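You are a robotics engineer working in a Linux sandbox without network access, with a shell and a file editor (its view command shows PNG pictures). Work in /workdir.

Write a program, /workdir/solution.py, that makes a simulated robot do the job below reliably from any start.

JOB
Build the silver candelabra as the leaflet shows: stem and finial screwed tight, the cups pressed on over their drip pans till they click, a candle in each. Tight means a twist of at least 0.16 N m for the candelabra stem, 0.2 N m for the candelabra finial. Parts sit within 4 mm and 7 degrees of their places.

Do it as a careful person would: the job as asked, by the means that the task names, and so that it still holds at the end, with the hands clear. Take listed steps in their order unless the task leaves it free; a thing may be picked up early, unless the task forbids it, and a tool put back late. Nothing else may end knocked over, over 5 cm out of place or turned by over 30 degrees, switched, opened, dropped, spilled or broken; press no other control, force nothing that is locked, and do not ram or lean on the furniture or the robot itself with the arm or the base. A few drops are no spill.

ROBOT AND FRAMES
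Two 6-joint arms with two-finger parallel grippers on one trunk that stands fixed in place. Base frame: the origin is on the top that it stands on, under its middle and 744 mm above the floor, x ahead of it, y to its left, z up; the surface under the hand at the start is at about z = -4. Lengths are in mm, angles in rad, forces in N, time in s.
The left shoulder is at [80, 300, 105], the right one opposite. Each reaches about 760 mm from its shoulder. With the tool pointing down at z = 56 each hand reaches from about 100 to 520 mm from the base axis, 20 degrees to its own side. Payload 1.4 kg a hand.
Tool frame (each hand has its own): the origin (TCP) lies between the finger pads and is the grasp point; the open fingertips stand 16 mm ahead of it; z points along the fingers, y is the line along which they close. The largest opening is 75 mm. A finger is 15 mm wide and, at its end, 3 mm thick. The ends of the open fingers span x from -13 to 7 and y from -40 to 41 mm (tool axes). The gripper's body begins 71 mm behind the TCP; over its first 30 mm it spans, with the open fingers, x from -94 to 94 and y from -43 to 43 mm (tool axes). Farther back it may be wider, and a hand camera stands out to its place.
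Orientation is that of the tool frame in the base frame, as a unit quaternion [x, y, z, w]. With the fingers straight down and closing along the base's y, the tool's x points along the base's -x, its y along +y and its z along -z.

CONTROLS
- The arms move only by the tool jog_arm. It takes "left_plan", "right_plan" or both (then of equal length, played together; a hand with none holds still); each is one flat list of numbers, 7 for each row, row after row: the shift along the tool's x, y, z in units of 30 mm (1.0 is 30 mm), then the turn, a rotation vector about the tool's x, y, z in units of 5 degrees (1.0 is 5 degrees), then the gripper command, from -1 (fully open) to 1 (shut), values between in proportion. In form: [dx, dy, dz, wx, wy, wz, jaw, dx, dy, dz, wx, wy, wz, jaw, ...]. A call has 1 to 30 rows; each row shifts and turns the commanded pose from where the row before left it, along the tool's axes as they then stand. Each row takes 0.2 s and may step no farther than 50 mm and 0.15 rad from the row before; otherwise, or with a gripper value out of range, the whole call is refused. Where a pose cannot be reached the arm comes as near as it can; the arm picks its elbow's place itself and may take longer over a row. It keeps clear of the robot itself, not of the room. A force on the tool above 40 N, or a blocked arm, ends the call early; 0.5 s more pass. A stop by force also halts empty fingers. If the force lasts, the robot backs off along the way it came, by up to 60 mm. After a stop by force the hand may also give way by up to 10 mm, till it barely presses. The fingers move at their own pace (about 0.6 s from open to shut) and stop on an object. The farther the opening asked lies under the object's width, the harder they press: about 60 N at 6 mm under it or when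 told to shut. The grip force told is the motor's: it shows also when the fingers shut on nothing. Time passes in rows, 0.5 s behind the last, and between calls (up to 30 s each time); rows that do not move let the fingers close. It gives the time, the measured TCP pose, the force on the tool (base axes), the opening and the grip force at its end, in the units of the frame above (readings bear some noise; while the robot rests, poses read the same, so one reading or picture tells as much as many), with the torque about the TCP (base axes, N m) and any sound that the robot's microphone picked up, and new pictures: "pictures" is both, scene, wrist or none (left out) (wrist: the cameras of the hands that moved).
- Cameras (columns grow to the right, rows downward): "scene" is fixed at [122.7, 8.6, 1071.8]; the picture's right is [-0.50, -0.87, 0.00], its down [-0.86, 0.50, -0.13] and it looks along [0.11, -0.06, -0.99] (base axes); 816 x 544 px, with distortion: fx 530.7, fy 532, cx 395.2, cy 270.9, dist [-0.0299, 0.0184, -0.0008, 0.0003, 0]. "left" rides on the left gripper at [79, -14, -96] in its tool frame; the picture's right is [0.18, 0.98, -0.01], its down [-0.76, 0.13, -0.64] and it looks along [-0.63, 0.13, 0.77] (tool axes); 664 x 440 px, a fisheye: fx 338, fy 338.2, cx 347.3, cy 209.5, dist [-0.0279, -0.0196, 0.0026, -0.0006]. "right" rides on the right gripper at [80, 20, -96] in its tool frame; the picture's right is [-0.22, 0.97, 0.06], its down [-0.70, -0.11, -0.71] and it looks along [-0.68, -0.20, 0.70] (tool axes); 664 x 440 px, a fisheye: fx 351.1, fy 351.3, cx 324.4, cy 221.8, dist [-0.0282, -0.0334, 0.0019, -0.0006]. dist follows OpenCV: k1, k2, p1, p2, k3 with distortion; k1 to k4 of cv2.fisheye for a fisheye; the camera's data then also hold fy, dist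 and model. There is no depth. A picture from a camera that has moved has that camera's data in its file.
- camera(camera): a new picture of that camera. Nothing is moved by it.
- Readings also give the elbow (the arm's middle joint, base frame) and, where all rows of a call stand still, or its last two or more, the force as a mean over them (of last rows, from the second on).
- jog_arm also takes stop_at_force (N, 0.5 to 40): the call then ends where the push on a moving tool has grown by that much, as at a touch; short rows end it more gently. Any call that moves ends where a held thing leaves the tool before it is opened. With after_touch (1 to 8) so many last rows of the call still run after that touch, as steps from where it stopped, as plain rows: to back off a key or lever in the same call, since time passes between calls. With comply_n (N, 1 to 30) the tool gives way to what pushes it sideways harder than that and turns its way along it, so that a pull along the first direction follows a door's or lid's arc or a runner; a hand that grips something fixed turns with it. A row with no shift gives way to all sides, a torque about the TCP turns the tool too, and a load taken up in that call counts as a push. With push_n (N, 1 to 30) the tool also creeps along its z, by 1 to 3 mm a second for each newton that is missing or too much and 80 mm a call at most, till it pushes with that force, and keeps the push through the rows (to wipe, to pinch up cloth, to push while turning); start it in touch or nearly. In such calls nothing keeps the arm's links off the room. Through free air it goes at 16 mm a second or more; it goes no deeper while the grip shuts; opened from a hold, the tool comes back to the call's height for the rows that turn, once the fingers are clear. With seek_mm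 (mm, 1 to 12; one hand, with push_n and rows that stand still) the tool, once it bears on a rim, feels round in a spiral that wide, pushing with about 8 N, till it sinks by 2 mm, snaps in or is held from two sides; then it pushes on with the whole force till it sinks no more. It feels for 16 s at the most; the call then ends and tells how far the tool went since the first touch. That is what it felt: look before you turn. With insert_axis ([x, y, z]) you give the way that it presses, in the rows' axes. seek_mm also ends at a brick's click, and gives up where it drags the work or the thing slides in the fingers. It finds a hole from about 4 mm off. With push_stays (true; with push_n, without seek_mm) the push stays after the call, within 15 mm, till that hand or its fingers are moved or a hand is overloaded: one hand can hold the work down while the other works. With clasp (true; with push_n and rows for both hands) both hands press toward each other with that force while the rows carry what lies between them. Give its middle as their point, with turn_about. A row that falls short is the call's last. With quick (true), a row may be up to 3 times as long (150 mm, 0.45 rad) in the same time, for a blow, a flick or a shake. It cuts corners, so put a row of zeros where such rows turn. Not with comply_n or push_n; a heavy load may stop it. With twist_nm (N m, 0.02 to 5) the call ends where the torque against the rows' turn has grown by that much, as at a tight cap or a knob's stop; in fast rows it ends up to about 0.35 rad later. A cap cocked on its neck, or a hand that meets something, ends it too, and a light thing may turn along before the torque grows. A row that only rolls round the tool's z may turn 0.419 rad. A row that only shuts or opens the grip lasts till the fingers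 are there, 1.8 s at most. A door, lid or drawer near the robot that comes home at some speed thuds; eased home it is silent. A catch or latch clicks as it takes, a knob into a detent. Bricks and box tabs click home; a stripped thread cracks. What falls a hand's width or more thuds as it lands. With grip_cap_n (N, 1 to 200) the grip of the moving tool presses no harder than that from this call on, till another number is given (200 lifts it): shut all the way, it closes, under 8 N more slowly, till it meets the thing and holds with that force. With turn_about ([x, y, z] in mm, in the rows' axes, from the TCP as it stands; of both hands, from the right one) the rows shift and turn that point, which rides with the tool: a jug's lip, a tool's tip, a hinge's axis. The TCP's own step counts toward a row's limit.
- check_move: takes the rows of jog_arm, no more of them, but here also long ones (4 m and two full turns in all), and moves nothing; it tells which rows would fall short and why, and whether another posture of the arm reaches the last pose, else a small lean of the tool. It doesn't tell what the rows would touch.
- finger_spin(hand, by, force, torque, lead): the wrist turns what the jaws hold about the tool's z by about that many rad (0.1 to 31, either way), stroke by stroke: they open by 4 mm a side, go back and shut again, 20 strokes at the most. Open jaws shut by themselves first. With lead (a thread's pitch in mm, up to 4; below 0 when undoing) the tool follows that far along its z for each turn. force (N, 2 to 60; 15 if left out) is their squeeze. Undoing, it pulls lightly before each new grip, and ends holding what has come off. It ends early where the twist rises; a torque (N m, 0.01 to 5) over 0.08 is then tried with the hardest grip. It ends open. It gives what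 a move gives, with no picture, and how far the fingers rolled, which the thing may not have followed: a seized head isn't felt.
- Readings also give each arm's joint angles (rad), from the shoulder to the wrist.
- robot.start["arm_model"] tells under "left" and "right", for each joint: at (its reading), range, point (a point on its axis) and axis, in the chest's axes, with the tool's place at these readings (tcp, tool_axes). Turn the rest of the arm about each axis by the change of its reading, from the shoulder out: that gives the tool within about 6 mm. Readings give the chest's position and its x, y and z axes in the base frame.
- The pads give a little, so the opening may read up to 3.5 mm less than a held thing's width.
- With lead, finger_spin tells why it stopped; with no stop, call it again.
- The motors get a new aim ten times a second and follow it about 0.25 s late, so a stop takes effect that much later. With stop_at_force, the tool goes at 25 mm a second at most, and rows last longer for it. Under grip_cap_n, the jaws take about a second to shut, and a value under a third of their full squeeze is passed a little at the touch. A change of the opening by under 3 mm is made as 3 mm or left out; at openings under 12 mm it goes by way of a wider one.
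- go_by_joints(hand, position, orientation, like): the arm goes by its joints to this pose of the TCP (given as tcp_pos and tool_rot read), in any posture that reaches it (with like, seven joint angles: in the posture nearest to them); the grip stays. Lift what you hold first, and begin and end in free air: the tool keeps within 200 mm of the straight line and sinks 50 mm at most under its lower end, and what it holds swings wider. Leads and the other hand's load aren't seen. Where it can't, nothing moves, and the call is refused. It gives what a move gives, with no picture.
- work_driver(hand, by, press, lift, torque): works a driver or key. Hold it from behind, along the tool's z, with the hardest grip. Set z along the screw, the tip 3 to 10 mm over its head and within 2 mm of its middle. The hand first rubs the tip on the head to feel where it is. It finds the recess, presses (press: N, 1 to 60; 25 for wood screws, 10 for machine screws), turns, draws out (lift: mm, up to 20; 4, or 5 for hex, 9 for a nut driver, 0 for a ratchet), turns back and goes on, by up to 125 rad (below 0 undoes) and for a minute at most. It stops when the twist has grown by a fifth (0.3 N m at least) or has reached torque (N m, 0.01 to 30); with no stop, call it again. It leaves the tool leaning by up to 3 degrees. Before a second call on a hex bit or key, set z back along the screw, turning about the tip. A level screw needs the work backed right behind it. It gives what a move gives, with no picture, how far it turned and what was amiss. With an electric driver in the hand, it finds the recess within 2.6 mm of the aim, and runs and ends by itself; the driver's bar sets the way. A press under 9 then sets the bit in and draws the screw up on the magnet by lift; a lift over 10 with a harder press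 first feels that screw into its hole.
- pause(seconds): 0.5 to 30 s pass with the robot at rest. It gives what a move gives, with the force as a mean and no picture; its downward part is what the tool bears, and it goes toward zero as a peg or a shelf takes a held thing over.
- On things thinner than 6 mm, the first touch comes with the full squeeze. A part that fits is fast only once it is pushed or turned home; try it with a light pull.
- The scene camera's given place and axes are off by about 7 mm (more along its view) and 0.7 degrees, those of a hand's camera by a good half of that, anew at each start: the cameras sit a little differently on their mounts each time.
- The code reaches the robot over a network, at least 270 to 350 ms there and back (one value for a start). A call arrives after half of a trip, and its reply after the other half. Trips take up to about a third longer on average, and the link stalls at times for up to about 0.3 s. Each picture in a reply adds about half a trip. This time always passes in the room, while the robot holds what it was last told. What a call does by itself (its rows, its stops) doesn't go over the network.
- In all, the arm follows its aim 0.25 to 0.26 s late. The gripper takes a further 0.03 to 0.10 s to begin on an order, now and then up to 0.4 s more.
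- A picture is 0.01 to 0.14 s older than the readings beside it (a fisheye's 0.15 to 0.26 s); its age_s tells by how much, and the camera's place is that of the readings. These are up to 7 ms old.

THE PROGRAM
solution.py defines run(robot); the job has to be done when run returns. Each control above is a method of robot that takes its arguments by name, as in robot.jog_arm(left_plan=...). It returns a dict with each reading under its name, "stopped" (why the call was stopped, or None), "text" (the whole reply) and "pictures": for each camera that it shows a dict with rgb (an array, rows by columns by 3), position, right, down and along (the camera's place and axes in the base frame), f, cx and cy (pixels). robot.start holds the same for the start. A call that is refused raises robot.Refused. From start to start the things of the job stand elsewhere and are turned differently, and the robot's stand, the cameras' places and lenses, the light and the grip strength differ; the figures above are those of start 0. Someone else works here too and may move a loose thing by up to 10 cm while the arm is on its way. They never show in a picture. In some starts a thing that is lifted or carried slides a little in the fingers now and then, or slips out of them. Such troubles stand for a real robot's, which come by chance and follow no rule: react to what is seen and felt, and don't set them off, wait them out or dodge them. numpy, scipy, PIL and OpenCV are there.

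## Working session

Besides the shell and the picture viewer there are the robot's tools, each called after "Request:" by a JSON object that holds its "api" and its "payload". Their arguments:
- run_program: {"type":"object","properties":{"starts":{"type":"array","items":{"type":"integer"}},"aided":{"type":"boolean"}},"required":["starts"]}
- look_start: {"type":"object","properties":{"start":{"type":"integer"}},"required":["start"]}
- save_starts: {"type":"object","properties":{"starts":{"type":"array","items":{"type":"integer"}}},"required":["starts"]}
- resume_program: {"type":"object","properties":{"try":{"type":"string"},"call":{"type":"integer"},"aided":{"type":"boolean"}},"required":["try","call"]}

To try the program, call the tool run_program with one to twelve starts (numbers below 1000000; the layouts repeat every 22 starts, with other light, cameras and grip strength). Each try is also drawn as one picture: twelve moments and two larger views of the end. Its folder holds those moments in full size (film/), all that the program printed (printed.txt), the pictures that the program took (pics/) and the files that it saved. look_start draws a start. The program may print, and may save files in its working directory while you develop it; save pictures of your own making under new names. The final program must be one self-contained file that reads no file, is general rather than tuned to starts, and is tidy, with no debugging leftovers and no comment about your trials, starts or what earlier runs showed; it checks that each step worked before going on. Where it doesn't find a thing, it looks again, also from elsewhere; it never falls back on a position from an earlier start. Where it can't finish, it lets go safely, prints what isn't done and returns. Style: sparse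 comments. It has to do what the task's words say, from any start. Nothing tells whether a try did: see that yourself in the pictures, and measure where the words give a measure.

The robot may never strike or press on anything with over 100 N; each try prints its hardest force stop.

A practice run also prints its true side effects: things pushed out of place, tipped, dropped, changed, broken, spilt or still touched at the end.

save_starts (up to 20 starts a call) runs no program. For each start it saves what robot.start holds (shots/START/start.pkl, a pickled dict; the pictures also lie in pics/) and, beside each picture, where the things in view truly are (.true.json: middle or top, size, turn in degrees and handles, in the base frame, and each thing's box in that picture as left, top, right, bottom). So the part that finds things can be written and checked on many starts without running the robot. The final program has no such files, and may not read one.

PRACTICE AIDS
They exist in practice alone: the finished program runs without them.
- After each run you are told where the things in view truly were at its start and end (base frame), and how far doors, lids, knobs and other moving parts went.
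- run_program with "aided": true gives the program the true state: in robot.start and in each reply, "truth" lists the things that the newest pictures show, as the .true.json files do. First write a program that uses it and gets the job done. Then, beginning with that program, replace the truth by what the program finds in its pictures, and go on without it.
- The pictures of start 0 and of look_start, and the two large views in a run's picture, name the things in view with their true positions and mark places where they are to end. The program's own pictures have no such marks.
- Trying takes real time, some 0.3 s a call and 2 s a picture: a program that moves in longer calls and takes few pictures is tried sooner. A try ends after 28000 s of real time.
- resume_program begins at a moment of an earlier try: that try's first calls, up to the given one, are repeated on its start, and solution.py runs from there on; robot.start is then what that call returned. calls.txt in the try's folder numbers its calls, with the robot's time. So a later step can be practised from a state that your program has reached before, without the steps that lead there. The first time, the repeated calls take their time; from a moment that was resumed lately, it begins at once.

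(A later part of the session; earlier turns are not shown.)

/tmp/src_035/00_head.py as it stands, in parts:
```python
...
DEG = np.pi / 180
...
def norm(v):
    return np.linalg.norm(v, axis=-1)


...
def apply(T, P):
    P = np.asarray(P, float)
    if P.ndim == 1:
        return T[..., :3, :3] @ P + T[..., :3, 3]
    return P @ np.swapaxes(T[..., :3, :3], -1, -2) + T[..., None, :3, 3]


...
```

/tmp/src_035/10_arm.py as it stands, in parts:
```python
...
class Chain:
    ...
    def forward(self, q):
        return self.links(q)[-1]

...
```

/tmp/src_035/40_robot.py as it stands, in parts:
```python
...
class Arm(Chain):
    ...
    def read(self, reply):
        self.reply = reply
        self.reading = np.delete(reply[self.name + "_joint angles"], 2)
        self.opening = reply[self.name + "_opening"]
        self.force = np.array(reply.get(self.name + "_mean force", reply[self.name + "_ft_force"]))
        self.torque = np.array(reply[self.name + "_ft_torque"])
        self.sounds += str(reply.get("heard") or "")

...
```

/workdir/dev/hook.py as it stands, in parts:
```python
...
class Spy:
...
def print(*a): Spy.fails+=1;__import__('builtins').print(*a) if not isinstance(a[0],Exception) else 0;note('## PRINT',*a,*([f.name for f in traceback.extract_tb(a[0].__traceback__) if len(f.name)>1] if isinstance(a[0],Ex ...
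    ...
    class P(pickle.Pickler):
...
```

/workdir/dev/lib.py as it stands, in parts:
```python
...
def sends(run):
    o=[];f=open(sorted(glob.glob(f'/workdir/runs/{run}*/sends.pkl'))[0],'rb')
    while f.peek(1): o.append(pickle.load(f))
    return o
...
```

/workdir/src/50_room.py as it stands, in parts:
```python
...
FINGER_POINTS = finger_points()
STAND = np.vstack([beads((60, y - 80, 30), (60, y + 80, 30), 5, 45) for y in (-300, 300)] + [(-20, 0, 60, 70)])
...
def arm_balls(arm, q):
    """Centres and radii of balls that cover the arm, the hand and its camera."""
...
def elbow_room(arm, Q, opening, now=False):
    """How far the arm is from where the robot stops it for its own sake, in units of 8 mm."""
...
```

```bash
cd /workdir; export OMP_NUM_THREADS=1; python3 - <<'E'
exec(open('/workdir/dev/lib.py').read())
S={d['n']:d for d in sends('036_start108')};A=Chain('left');A.other=Chain('right')
for n in (136,137,139,140,142,144,228):
    if n not in S: continue
    d=S[n];q=d['read'];T=A.forward(q);b,r=arm_balls(A,q);F=FINGER_POINTS+[0,d['o']/2,0]
    G={'fore':(b[16:22],r[16:22]),'wrist':(b[22:25],r[22:25]),'barrel':(b[25:29],r[25:29]),'cam':(b[29:30],r[29:30]),'plate':(b[35:],r[35:]),'fing':(apply(T,np.vstack([F,F*[1,-1,1]])),np.zeros(1))}
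    print(n,d['by'],q,T[:3,3],T[:3,2],'o',d['o'],'\n   mast',*['%s %.0f@%s'%(g,(norm(P[:,:2])-rad).min(),P[(norm(P[:,:2])-rad).argmin()].round()) for g,(P,rad) in G.items()],'\n   upper',*['%s %.0f'%(g,(norm(P[:,None]-b[:14])-r[:14]-rad[:,None]).min()) for g,(P,rad) in G.items()],elbow_room(A,q[None],14))
S={d['n']:d for d in sends('036_start89')};A,A.other=A.other,A
for n in (200,201,219,237,238):
    if n not in S: continue
    d=S[n];q=d['read'];T=A.forward(q);b,r=arm_balls(A,q);F=FINGER_POINTS+[0,d['o']/2,0]
    G={'barrel':(b[25:29],r[25:29]),'cam':(b[29:30],r[29:30]),'brk':(b[30:35],r[30:35]),'plate':(b[35:],r[35:]),'fing':(apply(T,np.vstack([F,F*[1,-1,1]])),np.zeros(1))}
    print(n,d['by'],T[:3,3],T[:3,2],*['%s %.0f'%(g,(norm(P[:,None]-STAND[:,:3])-STAND[:,3]-rad[:,None]).min()) for g,(P,rad) in G.items()],'| upper',*['%s %.0f'%(g,(norm(P[:,None]-b[:14])-r[:14]-rad[:,None]).min()) for g,(P,rad) in G.items()],'room read %.1f true %.1f'%tuple(elbow_room(A,np.array([q,d['q']]),d['o'])),((d['q']-q)/DEG).round(1))
E
grep -E "^(140|142) " runs/036_start108/log.txt | cut -c1-300; cat dev/xs.py | cut -c1-250; ls runs/*/self* runs/*/xs* 2>/dev/null | head
```

```text
137 move [ 2.38  0.2   1.7   1.15  1.78 -0.74] [-121.93   38.71  110.4 ] [ 0.08 -0.22 -0.97] o 14.4 
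   mast fore 140@[-120.  129.  366.] wrist 180@[-204.   49.  322.] barrel 150@[-173.   57.  200.] cam 72@[-43.  82. 216.] plate 120@[-130.   22.  189.] fing 116@[-113.   26.   98.] 
   upper fore 37 wrist 240 barrel 207 cam 142 plate 204 fing 215 [4.92]
139 g [ 2.38  0.2   1.7   1.15  1.79 -0.75] [-121.7    37.54  110.77] [ 0.08 -0.22 -0.97] o 14.4 
   mast fore 140@[-120.  129.  366.] wrist 180@[-204.   49.  322.] barrel 150@[-173.   57.  200.] cam 71@[-43.  80. 217.] plate 120@[-130.   22.  190.] fing 115@[-113.   24.   98.] 
   upper fore 37 wrist 240 barrel 207 cam 143 plate 205 fing 215 [4.88]
140 move [ 2.3   0.38  1.31  1.23  1.64 -1.22] [-169.75  -37.85  144.1 ] [-0.09 -0.21 -0.97] o 14.4 
   mast fore 119@[-108.  111.  391.] wrist 185@[-215.   -9.  363.] barrel 163@[-195.   14.  315.] cam 59@[-72. -32. 243.] plate 142@[-154.    8.  209.] fing 146@[-146.    1.  189.] 
   upper fore 43 wrist 252 barrel 216 cam 214 plate 235 fing 256 [11.71]
142 move [ 2.3   0.38  1.31  1.24  1.64 -1.23] [-168.83  -36.24  144.44] [-0.08 -0.2  -0.98] o 14.4 
   mast fore 119@[-108.  111.  391.] wrist 185@[-215.   -9.  363.] barrel 164@[-195.   15.  316.] cam 59@[-72. -32. 244.] plate 142@[-154.   10.  210.] fing 145@[-145.    2.  190.] 
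   upper fore 43 wrist 252 barrel 215 cam 213 plate 233 fing 254 [11.56]
144 move [ 2.3   0.38  1.31  1.24  1.64 -1.23] [-168.15  -36.7   144.44] [-0.08 -0.2  -0.98] o 14.4 
   mast fore 119@[-108.  111.  391.] wrist 185@[-215.   -9.  363.] barrel 163@[-195.   14.  316.] cam 58@[-71. -32. 244.] plate 141@[-153.    9.  210.] fing 145@[-145.    1.  190.] 
   upper fore 43 wrist 252 barrel 215 cam 213 plate 233 fing 254 [11.5]
228 move [ 2.3   0.38  1.31  1.24  1.64 -1.23] [-168.67  -36.06  144.41] [-0.08 -0.2  -0.98] o 14.4 
   mast fore 119@[-108.  111.  391.] wrist 185@[-215.   -9.  363.] barrel 164@[-195.   15.  316.] cam 59@[-72. -32. 244.] plate 142@[-153.   10.  210.] fing 145@[-145.    2.  190.] 
   upper fore 43 wrist 252 barrel 215 cam 213 plate 233 fing 254 [11.54]
200 g [ 148.61 -304.51   56.8 ] [-0.12  0.29 -0.95] barrel 79 cam 112 brk 112 plate 61 fing 29 | upper barrel 56 cam 34 brk 43 plate 21 fing 12 room read -0.2 true 0.3 [ 0.2  0.2 -0.  -1.4  0.2  0. ]
201 close_in [ 148.24 -304.15   56.18] [-0.12  0.29 -0.95] barrel 78 cam 111 brk 112 plate 60 fing 28 | upper barrel 56 cam 34 brk 43 plate 20 fing 12 room read -0.2 true 0.3 [ 0.1  0.2  0.  -1.5  0.1 -0.2]
219 move [ 150.43 -318.98   54.63] [-0.12  0.19 -0.97] barrel 84 cam 104 brk 114 plate 64 fing 31 | upper barrel 63 cam 34 brk 43 plate 29 fing 21 room read 0.9 true 1.5 [ 0.1  0.2  0.  -1.5  0.1 -0.2]
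237 close_in [ 158.99 -256.2    16.76] [-0.53 -0.12 -0.84] barrel 100 cam 91 brk 102 plate 74 fing 36 | upper barrel 111 cam 20 brk 31 plate 75 fing 69 room read 1.6 true 1.7 [ 0.2  0.3  0.  -1.6  0.1  0. ]
238 close_in [ 159.49 -255.78   16.7 ] [-0.52 -0.11 -0.84] barrel 100 cam 91 brk 102 plate 74 fing 37 | upper barrel 111 cam 20 brk 31 plate 75 fing 69 room read 1.6 true 1.8 [ 0.1  0.3  0.  -1.6  0.  -0.2]
140 t361 !! {'left hand out of reach, approached as far as the arm can': "row 7 (row 7: the arm would meet the robot's body; short by 28.0 mm and 0.052 rad)"}
142 t363 !! {'left hand out of reach, approached as far as the arm can': "row 1 (row 1: the arm would meet the robot's body; short by 30.0 mm and 0.07 rad)"}
def run(robot):
    B=Builder(robot);R=B.room;R.set_map(-50.0,R.heights*0);rng=np.random.default_rng(5)
    for a in B.arms: a.follow(a.rows_through(np.array([a.joints(),PARKED])));a.settle()
    out=[]
    for a,oq,N in ((B.arms[0],PARKED,250),(B.arms[1],PARKED,150),(B.arms[0],[0.8,0.3,1.6,0.3,1.3,1.0],200),(B.arms[0],[0.8,0.0,2.0,-0.4,1.9,-1.2],200)):
      o=a.other;o.follow(o.rows_through(np.array([o.joints(),oq])));o.settle()
      for n in range(N):
        while True:
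            Q=rng.uniform([0,-0.3,0.4,-1.5,0.6,-2],[1.7,1.7,2.6,1.5,2.55,2],(200,6));T=a.forward(Q)
            ok=(T[:,2,3]>0)&(T[:,2,3]<400)&(T[:,2,2]<0.2)&(T[:,0,3]>110)&(np.abs(a.inverse(T)-Q).max(1)<1e-3)
            Q=Q[ok];b,r=arm_balls(a,Q);d=(norm(b[:,14:,None]-arm_balls(o,o.aim)[0])-r[14:,None]-r).min((1,2));Q=Q[(d>-10)&(d<55)]
            if len(Q): q=Q[0];break
        via=q+[-0.35,-0.1,0,0,0,0]
        P=np.vstack([np.linspace(a.aim,via,9),via+(q-via)*np.linspace(0,1,23)[1:,None]**0.6])
        T=a.forward(P);st=inv(T[:-1])@T[1:]
        rows=columns(st[:,:3,3]/30,rotvec(st[:,:3,:3])/(5*DEG),[-1.0]).round(9)
        try: r=robot.check_move(**{a.name+'_plan':rows.ravel().tolist()})
        except robot.Refused as e: continue
        out.append((a.name,P,r['text'],o.reading))
    pickle.dump(out,open('self.pkl','wb'))
runs/026_start0/self.pkl
runs/026_start1/self.pkl
runs/028_start0/self.pkl
```

```bash
cd /workdir; wc -l src/*.py
```

```text
   112 src/00_head.py
    71 src/10_arm.py
   156 src/20_shapes.py
    39 src/25_parts.py
   100 src/26_grasps.py
   113 src/28_view.py
   108 src/30_fit.py
   172 src/40_robot.py
   238 src/50_room.py
   109 src/55_calibration.py
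   203 src/56_ground.py
   199 src/58_search.py
   315 src/70_hands.py
   420 src/80_joining.py
   416 src/90_planning.py
  2771 total
```

```bash
cd /workdir; cat src/00_head.py src/10_arm.py src/40_robot.py
```

```text
"""Builds the candelabra: stem, hub, finial, arms, drip pans, cups, candles."""
import contextlib
import copy
import functools
import itertools

import cv2
import numpy as np
from scipy import ndimage
from scipy.optimize import lsq_linear
from scipy.spatial import ConvexHull
from scipy.spatial.transform import Rotation

DEG = np.pi / 180
UP = np.array([0.0, 0.0, 1.0])
SIDE = {"left": -1.0, "right": 1.0}


class Failed(Exception):
    """A step did not work out."""


class Lost(Failed):
    """A part is not where it was thought to be."""

    def __init__(self, part, where):
        super().__init__(f"the {part.kind} is gone")
        self.part, self.where = part, where


class Stuck(Exception):
    """The job cannot be finished."""


# ---------------------------------------------------------------- geometry

def first(option):
    return option[0]


def unit(v):
    v = np.asarray(v, float)
    return v / (np.linalg.norm(v, axis=-1, keepdims=True) + 1e-12)


def norm(v):
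    return np.linalg.norm(v, axis=-1)


def rotation(v):
    return Rotation.from_rotvec(v).as_matrix()


def rotvec(R):
    return Rotation.from_matrix(R).as_rotvec()


def about(axis, angle):
    """Rotation matrices about the x, y or z axis (0, 1, 2)."""
    angle = np.asarray(angle, float)
    i, j = (axis + 1) % 3, (axis + 2) % 3
    R = np.zeros(angle.shape + (3, 3))
    R[..., axis, axis] = 1
    R[..., i, i] = R[..., j, j] = np.cos(angle)
    R[..., j, i] = np.sin(angle)
    R[..., i, j] = -R[..., j, i]
    return R


def frame(R=np.eye(3), p=(0, 0, 0)):
    R, p = np.asarray(R, float), np.asarray(p, float)
    T = np.zeros(np.broadcast_shapes(R.shape[:-2], p.shape[:-1]) + (4, 4))
    T[..., :3, :3], T[..., :3, 3], T[..., 3, 3] = R, p, 1
    return T


def inv(T):
    R = np.swapaxes(T[..., :3, :3], -1, -2)
    return frame(R, -(R @ T[..., :3, 3:])[..., 0])


def apply(T, P):
    P = np.asarray(P, float)
    if P.ndim == 1:
        return T[..., :3, :3] @ P + T[..., :3, 3]
    return P @ np.swapaxes(T[..., :3, :3], -1, -2) + T[..., None, :3, 3]


def shifted(T, v):
    return frame(p=v) @ T


def turned(T, R, centre):
    return frame(R, centre - R @ centre) @ T


def between(a, b):
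    """The smallest rotation that takes direction a to direction b."""
    c = np.cross(a, b)
    return rotation(unit(c) * np.arctan2(norm(c), np.dot(a, b)))


def tilt(T):
    return np.arccos(np.clip(T[..., 2, 2], -1, 1))


def heading(v):
    return np.arctan2(v[..., 1], v[..., 0])


def wrap(a, period=2 * np.pi):
    return (a + period / 2) % period - period / 2


# ---------------------------------------------------------------- kinematics

LOW = np.array([-2.583, -1.536, 0.035, -1.536, 0.035, -2.059])
HIGH = np.array([3.019, 2.059, 3.054, 1.536, 3.107, 2.059])
FLIP = np.diag([-1.0, 1.0, -1.0])
TCP = np.array([44.0, 0.0, 166.3])


class Chain:
    def __init__(self, name):
        self.name, self.side = name, SIDE[name]
        self.base, self.root = np.array([60, -300 * self.side, 105]), np.eye(4)

    def links(self, q):
        """Frames of the upper arm, forearm, wrist and tool."""
        q, s, quarter = np.moveaxis(q, -1, 0), self.side, np.pi / 2
        upper = self.root @ frame(about(2, s * q[0]), self.base) @ frame(about(1, q[1]), (20, 0, 0))
        fore = upper @ frame(about(1, q[2] - quarter), (0, 0, 264))
        wrist = fore @ frame(about(1, q[3] - quarter), (245, 0, 60))
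        R = about(0, s * (quarter - q[4])) @ about(2, -s * q[5]) @ FLIP
        return upper, fore, wrist, wrist @ frame(R, R @ TCP - 74 * UP)

    def forward(self, q):
        return self.links(q)[-1]

    def inverse(self, T):
        """Joint angles for tool poses, NaN where they are too far away."""
        T = inv(self.root) @ T
        R = T[..., :3, :3]
        wrist = T[..., :3, 3] - R @ TCP - self.base
        turn = heading(wrist)
        M = about(2, -turn) @ R @ FLIP
        pitch = np.arctan2(M[..., 0, 2], M[..., 2, 2])
        r, z = norm(wrist[..., :2]) - 20 + 74 * np.sin(pitch), wrist[..., 2] + 74 * np.cos(pitch)
        a, b = 264, np.hypot(245, 60)
        cos = (r * r + z * z - a * a - b * b) / (2 * a * b)
        bend = np.arccos(np.where(np.abs(cos) <= 1, cos, np.nan))
        shoulder = np.arctan2(r, z) - np.arctan2(b * np.sin(bend), a + b * cos)
        elbow = bend - np.arctan2(245, 60)
        return np.stack([self.side * turn, shoulder, elbow + np.pi / 2, pitch - shoulder - elbow + np.pi / 2,
                         np.pi / 2 + self.side * np.arcsin(np.clip(M[..., 1, 2], -1, 1)),
                         -self.side * np.arctan2(M[..., 1, 0], M[..., 1, 1])], -1)

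    def jacobian(self, q, point=(0, 0, 0)):
        """Shift of a point of the tool, and the tool's turn, for each joint."""
        T, moved = self.forward(q), self.forward(q + 1e-5 * np.eye(6))
        return np.c_[apply(moved, point) - apply(T, point), rotvec(moved[:, :3, :3] @ T[:3, :3].T)] / 1e-5


def play(q):
    """How far the joints are from their limits."""
    return np.nan_to_num(np.minimum(q - LOW, HIGH - q).min(-1), nan=-1)


def outreach(q):
    """How far the wrist is ahead of the first joint's axis."""
    fore = q[..., 1] + q[..., 2]
    return 20 + 264 * np.sin(q[..., 1]) + 245 * np.sin(fore) - 60 * np.cos(fore) + 74 * np.sin(fore + q[..., 3])


def difference(a, b, point=(0, 0, 0)):
    """The shift of a point and the turn that lead from pose a to pose b."""
    return np.r_[apply(b, point) - apply(a, point), rotvec(b[:3, :3] @ a[:3, :3].T)]


def straight(a, b, steps):
    """Poses from a to b, without a."""
    t = np.linspace(0, 1, steps + 1)[1:, None]
    return frame(rotation(t * rotvec(b[:3, :3] @ a[:3, :3].T)) @ a[:3, :3], a[:3, 3] + t * (b - a)[:3, 3])


# ---------------------------------------------------------------- moving a soft arm

STIFFNESS = np.array([80, 80, 80, 10, 10, 10]) * 1000.0
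FRICTION = np.array([0.33, 1.0, 0.9, 0.75, 0.7, 0.55]) * DEG
SLACK = np.array([0.16, 0.05, 0.05, 0.09, 0.15, 0.23]) * DEG
FLEX = np.array([0, 0.06, 0, 0.5, 0.3, 0]) * DEG / 1000
SCATTER = np.array([0.08, 0.25, 0.25, 0.2, 0.2, 0.15]) * DEG
SUBSETS = np.array(list(itertools.product((0, 1), repeat=6)))
HAND_WEIGHT, HAND_CENTRE = 10.8, (-31, 0, -112)


class Arm(Chain):
    """Paths are given in true joint angles; the aim is set ahead of them by friction and load."""

    def __init__(self, name, robot):
        super().__init__(name)
        self.robot, self.other, self.cast = robot, None, np.zeros(3, np.float32)
        self.part, self.hold, self.width, self.next_postures, self.sounds = None, None, 0.0, [], ""
        self.read(robot.start)
        self.aim, self.drive, self.bias, self.aim_known = self.reading.copy(), np.zeros(6), np.zeros((2, 6)), True
        self.offset, self.flex, self.jaw, self.grip_cap = np.zeros(6), FLEX, 75.0, 200
        self.correction = np.zeros(3)
        self.mount = inv(self.forward(self.reading)) @ View(robot.start["pictures"][name]).pose

    def read(self, reply):
        self.reply = reply
        self.reading = np.delete(reply[self.name + "_joint angles"], 2)
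        self.opening = reply[self.name + "_opening"]
        self.force = np.array(reply.get(self.name + "_mean force", reply[self.name + "_ft_force"]))
        self.torque = np.array(reply[self.name + "_ft_torque"])
        self.sounds += str(reply.get("heard") or "")

    def correct(self, error):
        """Takes the hand to be that much off where the joints put it, while it stays about here."""
        self.root, self.correction = shifted(self.root, error), self.correction + error

    def check_hold(self):
        if self.part is not None and self.opening < max(0.4 * self.width, self.width - 17):
            part, self.part = self.part, None
            raise Lost(part, self.pose()[:3, 3])

    def load(self, q):
        if self.part is None:
            return np.zeros(6)
        return -self.part.weight * self.jacobian(q, apply(self.hold, self.part.balance))[:, 2]

    def bend(self, q):
        return self.flex * (self.load(q) - HAND_WEIGHT * self.jacobian(q, HAND_CENTRE)[:, 2])

    def joints(self):
        wound = np.clip((self.aim - self.reading) / (0.5 * DEG), -1, 1)
        return self.reading + self.offset + self.bend(self.reading) - SLACK * wound

    def pose(self):
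        return self.forward(self.joints())

    def aim_for(self, q, drive, force=(0, 0, 0), point=(0, 0, 0)):
        lead = self.jacobian(q, point)[:, :3] @ force * (1 / STIFFNESS + FLEX) - self.load(q) / STIFFNESS
        lead += drive * FRICTION + ((1 - drive) * self.bias[0] + (1 + drive) * self.bias[1]) / 2
        return q - self.offset - self.bend(q) + lead + SLACK * np.clip(lead / (0.5 * DEG), -1, 1)

    def send(self, aims, rest=2, **options):
        """Plays the aims, one row each unless the step is too long for that."""
        path = [self.aim]
        for aim in np.clip(np.reshape(aims, (-1, 6)), LOW - 0.01, HIGH + 0.01):
            if not np.abs(self.inverse(self.forward(aim)) - aim).max() < 1e-3:
                raise Failed("the pose is out of reach")
            step = inv(self.forward(path[-1])) @ self.forward(aim)
            count = int(max(norm(step[:3, 3]) / 46, norm(rotvec(step[:3, :3])) / 0.138)) + 1
            path += list(np.linspace(path[-1], aim, count + 1)[1:])
        path = np.array(path + path[-1:] * rest)
        T = self.forward(path)
        steps = inv(T[:-1]) @ T[1:]
        rows = columns(steps[:, :3, 3] / 30, rotvec(steps[:, :3, :3]) / (5 * DEG), [1 - self.jaw / 37.5]).round(9)
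        for start in range(0, len(rows), 30):
            last = min(start + 30, len(rows))
            plan = {self.name + "_plan": rows[start:last].ravel().tolist()}
            self.read(self.robot.jog_arm(**plan, **(options if last == len(rows) else {})))
            self.aim = path[last]
            trouble = self.reply["stopped"] or next((v for k, v in self.reply.items() if "out of reach" in k), None)
            if trouble:
                self.aim, self.drive, self.aim_known = self.reading.copy(), np.zeros(6), False
            self.check_hold()
            if trouble:
                raise Failed(f"the {self.name} arm stopped: {trouble}")

    def follow(self, path, push=0.0, point=(0, 0, 0), rest=2, way=-UP, **options):
        if play(np.asarray(path) - self.offset).min() < -0.1:
            raise Failed("the path is out of reach")
        aims = []
        for before, q, force in zip([self.joints(), *path], path, np.broadcast_to(push, len(path))):
            self.drive = np.clip(self.drive + (q - before) / (0.1 * DEG), -1, 1)
            aims.append(self.aim_for(q, self.drive, force * way, point))
        self.send(aims, rest, **options)

    def towards(self, poses, point=(0, 0, 0)):
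        """Joint path through the poses; where a joint is at its end, the tool leans about its point instead."""
        path, scale = [self.joints()], np.array([1, 1, 1, 25, 25, 25])
        low, high = np.maximum(LOW + self.offset + 0.02, [-9, -9, 0.3, -9, -9, -9]), HIGH + self.offset - 0.02
        for goal, q in zip(poses, self.inverse(np.array(poses))):
            if not np.all((low < q) & (q < high)):
                q = path[-1]
                for _ in range(4):
                    error = difference(self.forward(q), goal, point) * scale
                    rates = np.vstack([(self.jacobian(q, point) * scale).T, 5 * np.eye(6)])
                    q = q + lsq_linear(rates, np.r_[error, 0 * q], (low - q, high - q)).x
            path.append(q)
        return path[1:]

    def line(self, goal, pace=12.0, start=None, point=(0, 0, 0)):
        """Joint path along a straight line, in rows of about that many mm."""
        start = self.pose() if start is None else start
        shift, turn = norm(difference(start, goal).reshape(2, 3))
        return self.towards(straight(start, goal, int(max(shift, 200 * turn) / pace) + 1), point)

    def rows_through(self, corners):
        """A joint path through the corners, cut into rows that slow down at both ends."""
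        if not np.isfinite(corners).all():
            raise Failed("the path is out of reach")
        Q = np.vstack([corners[:1]] + [np.linspace(a, b, 30)[1:] for a, b in zip(corners, corners[1:])])
        T = self.forward(Q)
        steps = inv(T[:-1]) @ T[1:]
        length = np.max([norm(steps[:, :3, 3]) / 40, norm(rotvec(steps[:, :3, :3])) / 0.125,
                         np.abs(np.diff(Q, axis=0)).max(1) / 0.16], axis=0)
        s = np.r_[0, np.cumsum(length + 1e-9)]
        pace = np.r_[0.5, np.ones(int(s[-1])), 0.6, 0.25]
        at = np.cumsum(pace) / pace.sum() * s[-1]
        return list(np.stack([np.interp(at, s, q) for q in Q.T], 1))

    def learn(self, wanted, stuck=False):
        """After a move through free air, adapts the lead of each joint in the direction it went."""
        change = 0.6 * (wanted - self.joints()) + 0.3 * DEG * self.drive * stuck
        self.bias = np.clip(self.bias + change * [self.drive < -0.9, self.drive > 0.9], -1.5 * DEG, 1.5 * DEG)

    def trim(self, goal, point=(0, 0, 0), tolerance=(1, 1, 2, 2, 2, 2.5), tries=5):
        """Brings a point of the tool within so many mm and degrees, moving as few joints as will do."""
        scale = np.array(tolerance) * [1, 1, 1, DEG, DEG, DEG]
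        goal = self.forward(self.towards([goal], point)[0])
        for _ in range(tries):
            q, error = self.joints(), difference(self.pose(), goal, point) / scale
            parts = self.jacobian(q, point) / scale * SUBSETS[..., None]
            steps = np.linalg.solve(parts @ parts.swapaxes(1, 2) + 30 * np.eye(6), (parts @ error)[..., None])
            misses = norm((steps * parts).sum(1) - error) ** 2 + ((SCATTER[:, None] * parts) ** 2).sum((1, 2))
            step = steps[misses.argmin(), :, 0]
            if norm(error) < 1 or not step.any():
                return
            self.drive, before = np.where(step == 0, 0.4 * self.drive, np.sign(step)), self.reading
            self.send([self.aim_for(q + step, self.drive)], rest=2)
            self.learn(q + step, np.abs(self.reading - before) < 0.03 * DEG)

    def relax(self):
        self.drive = np.zeros(6)
        self.send([self.aim_for(self.joints(), self.drive)], 1)

    def grip(self, opening, force=None, rest=1):
        self.jaw = float(np.clip(opening, 0, 75))
        options = {} if force in (None, self.grip_cap) else {"grip_cap_n": force}
        self.grip_cap = force or self.grip_cap
        self.send([], rest, **options)

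    def settle(self):
        """Rows are relative and their sum drifts; this tells the arm its aim outright."""
        T = inv(self.root) @ self.forward(self.aim)
        try:
            self.read(self.robot.go_by_joints(
                hand=self.name, position=T[:3, 3].tolist(), like=np.insert(self.aim, 2, 0).tolist(),
                orientation=Rotation.from_matrix(T[:3, :3]).as_quat().tolist()))
            self.aim_known = True
        except self.robot.Refused:
            self.send([], 2)
```

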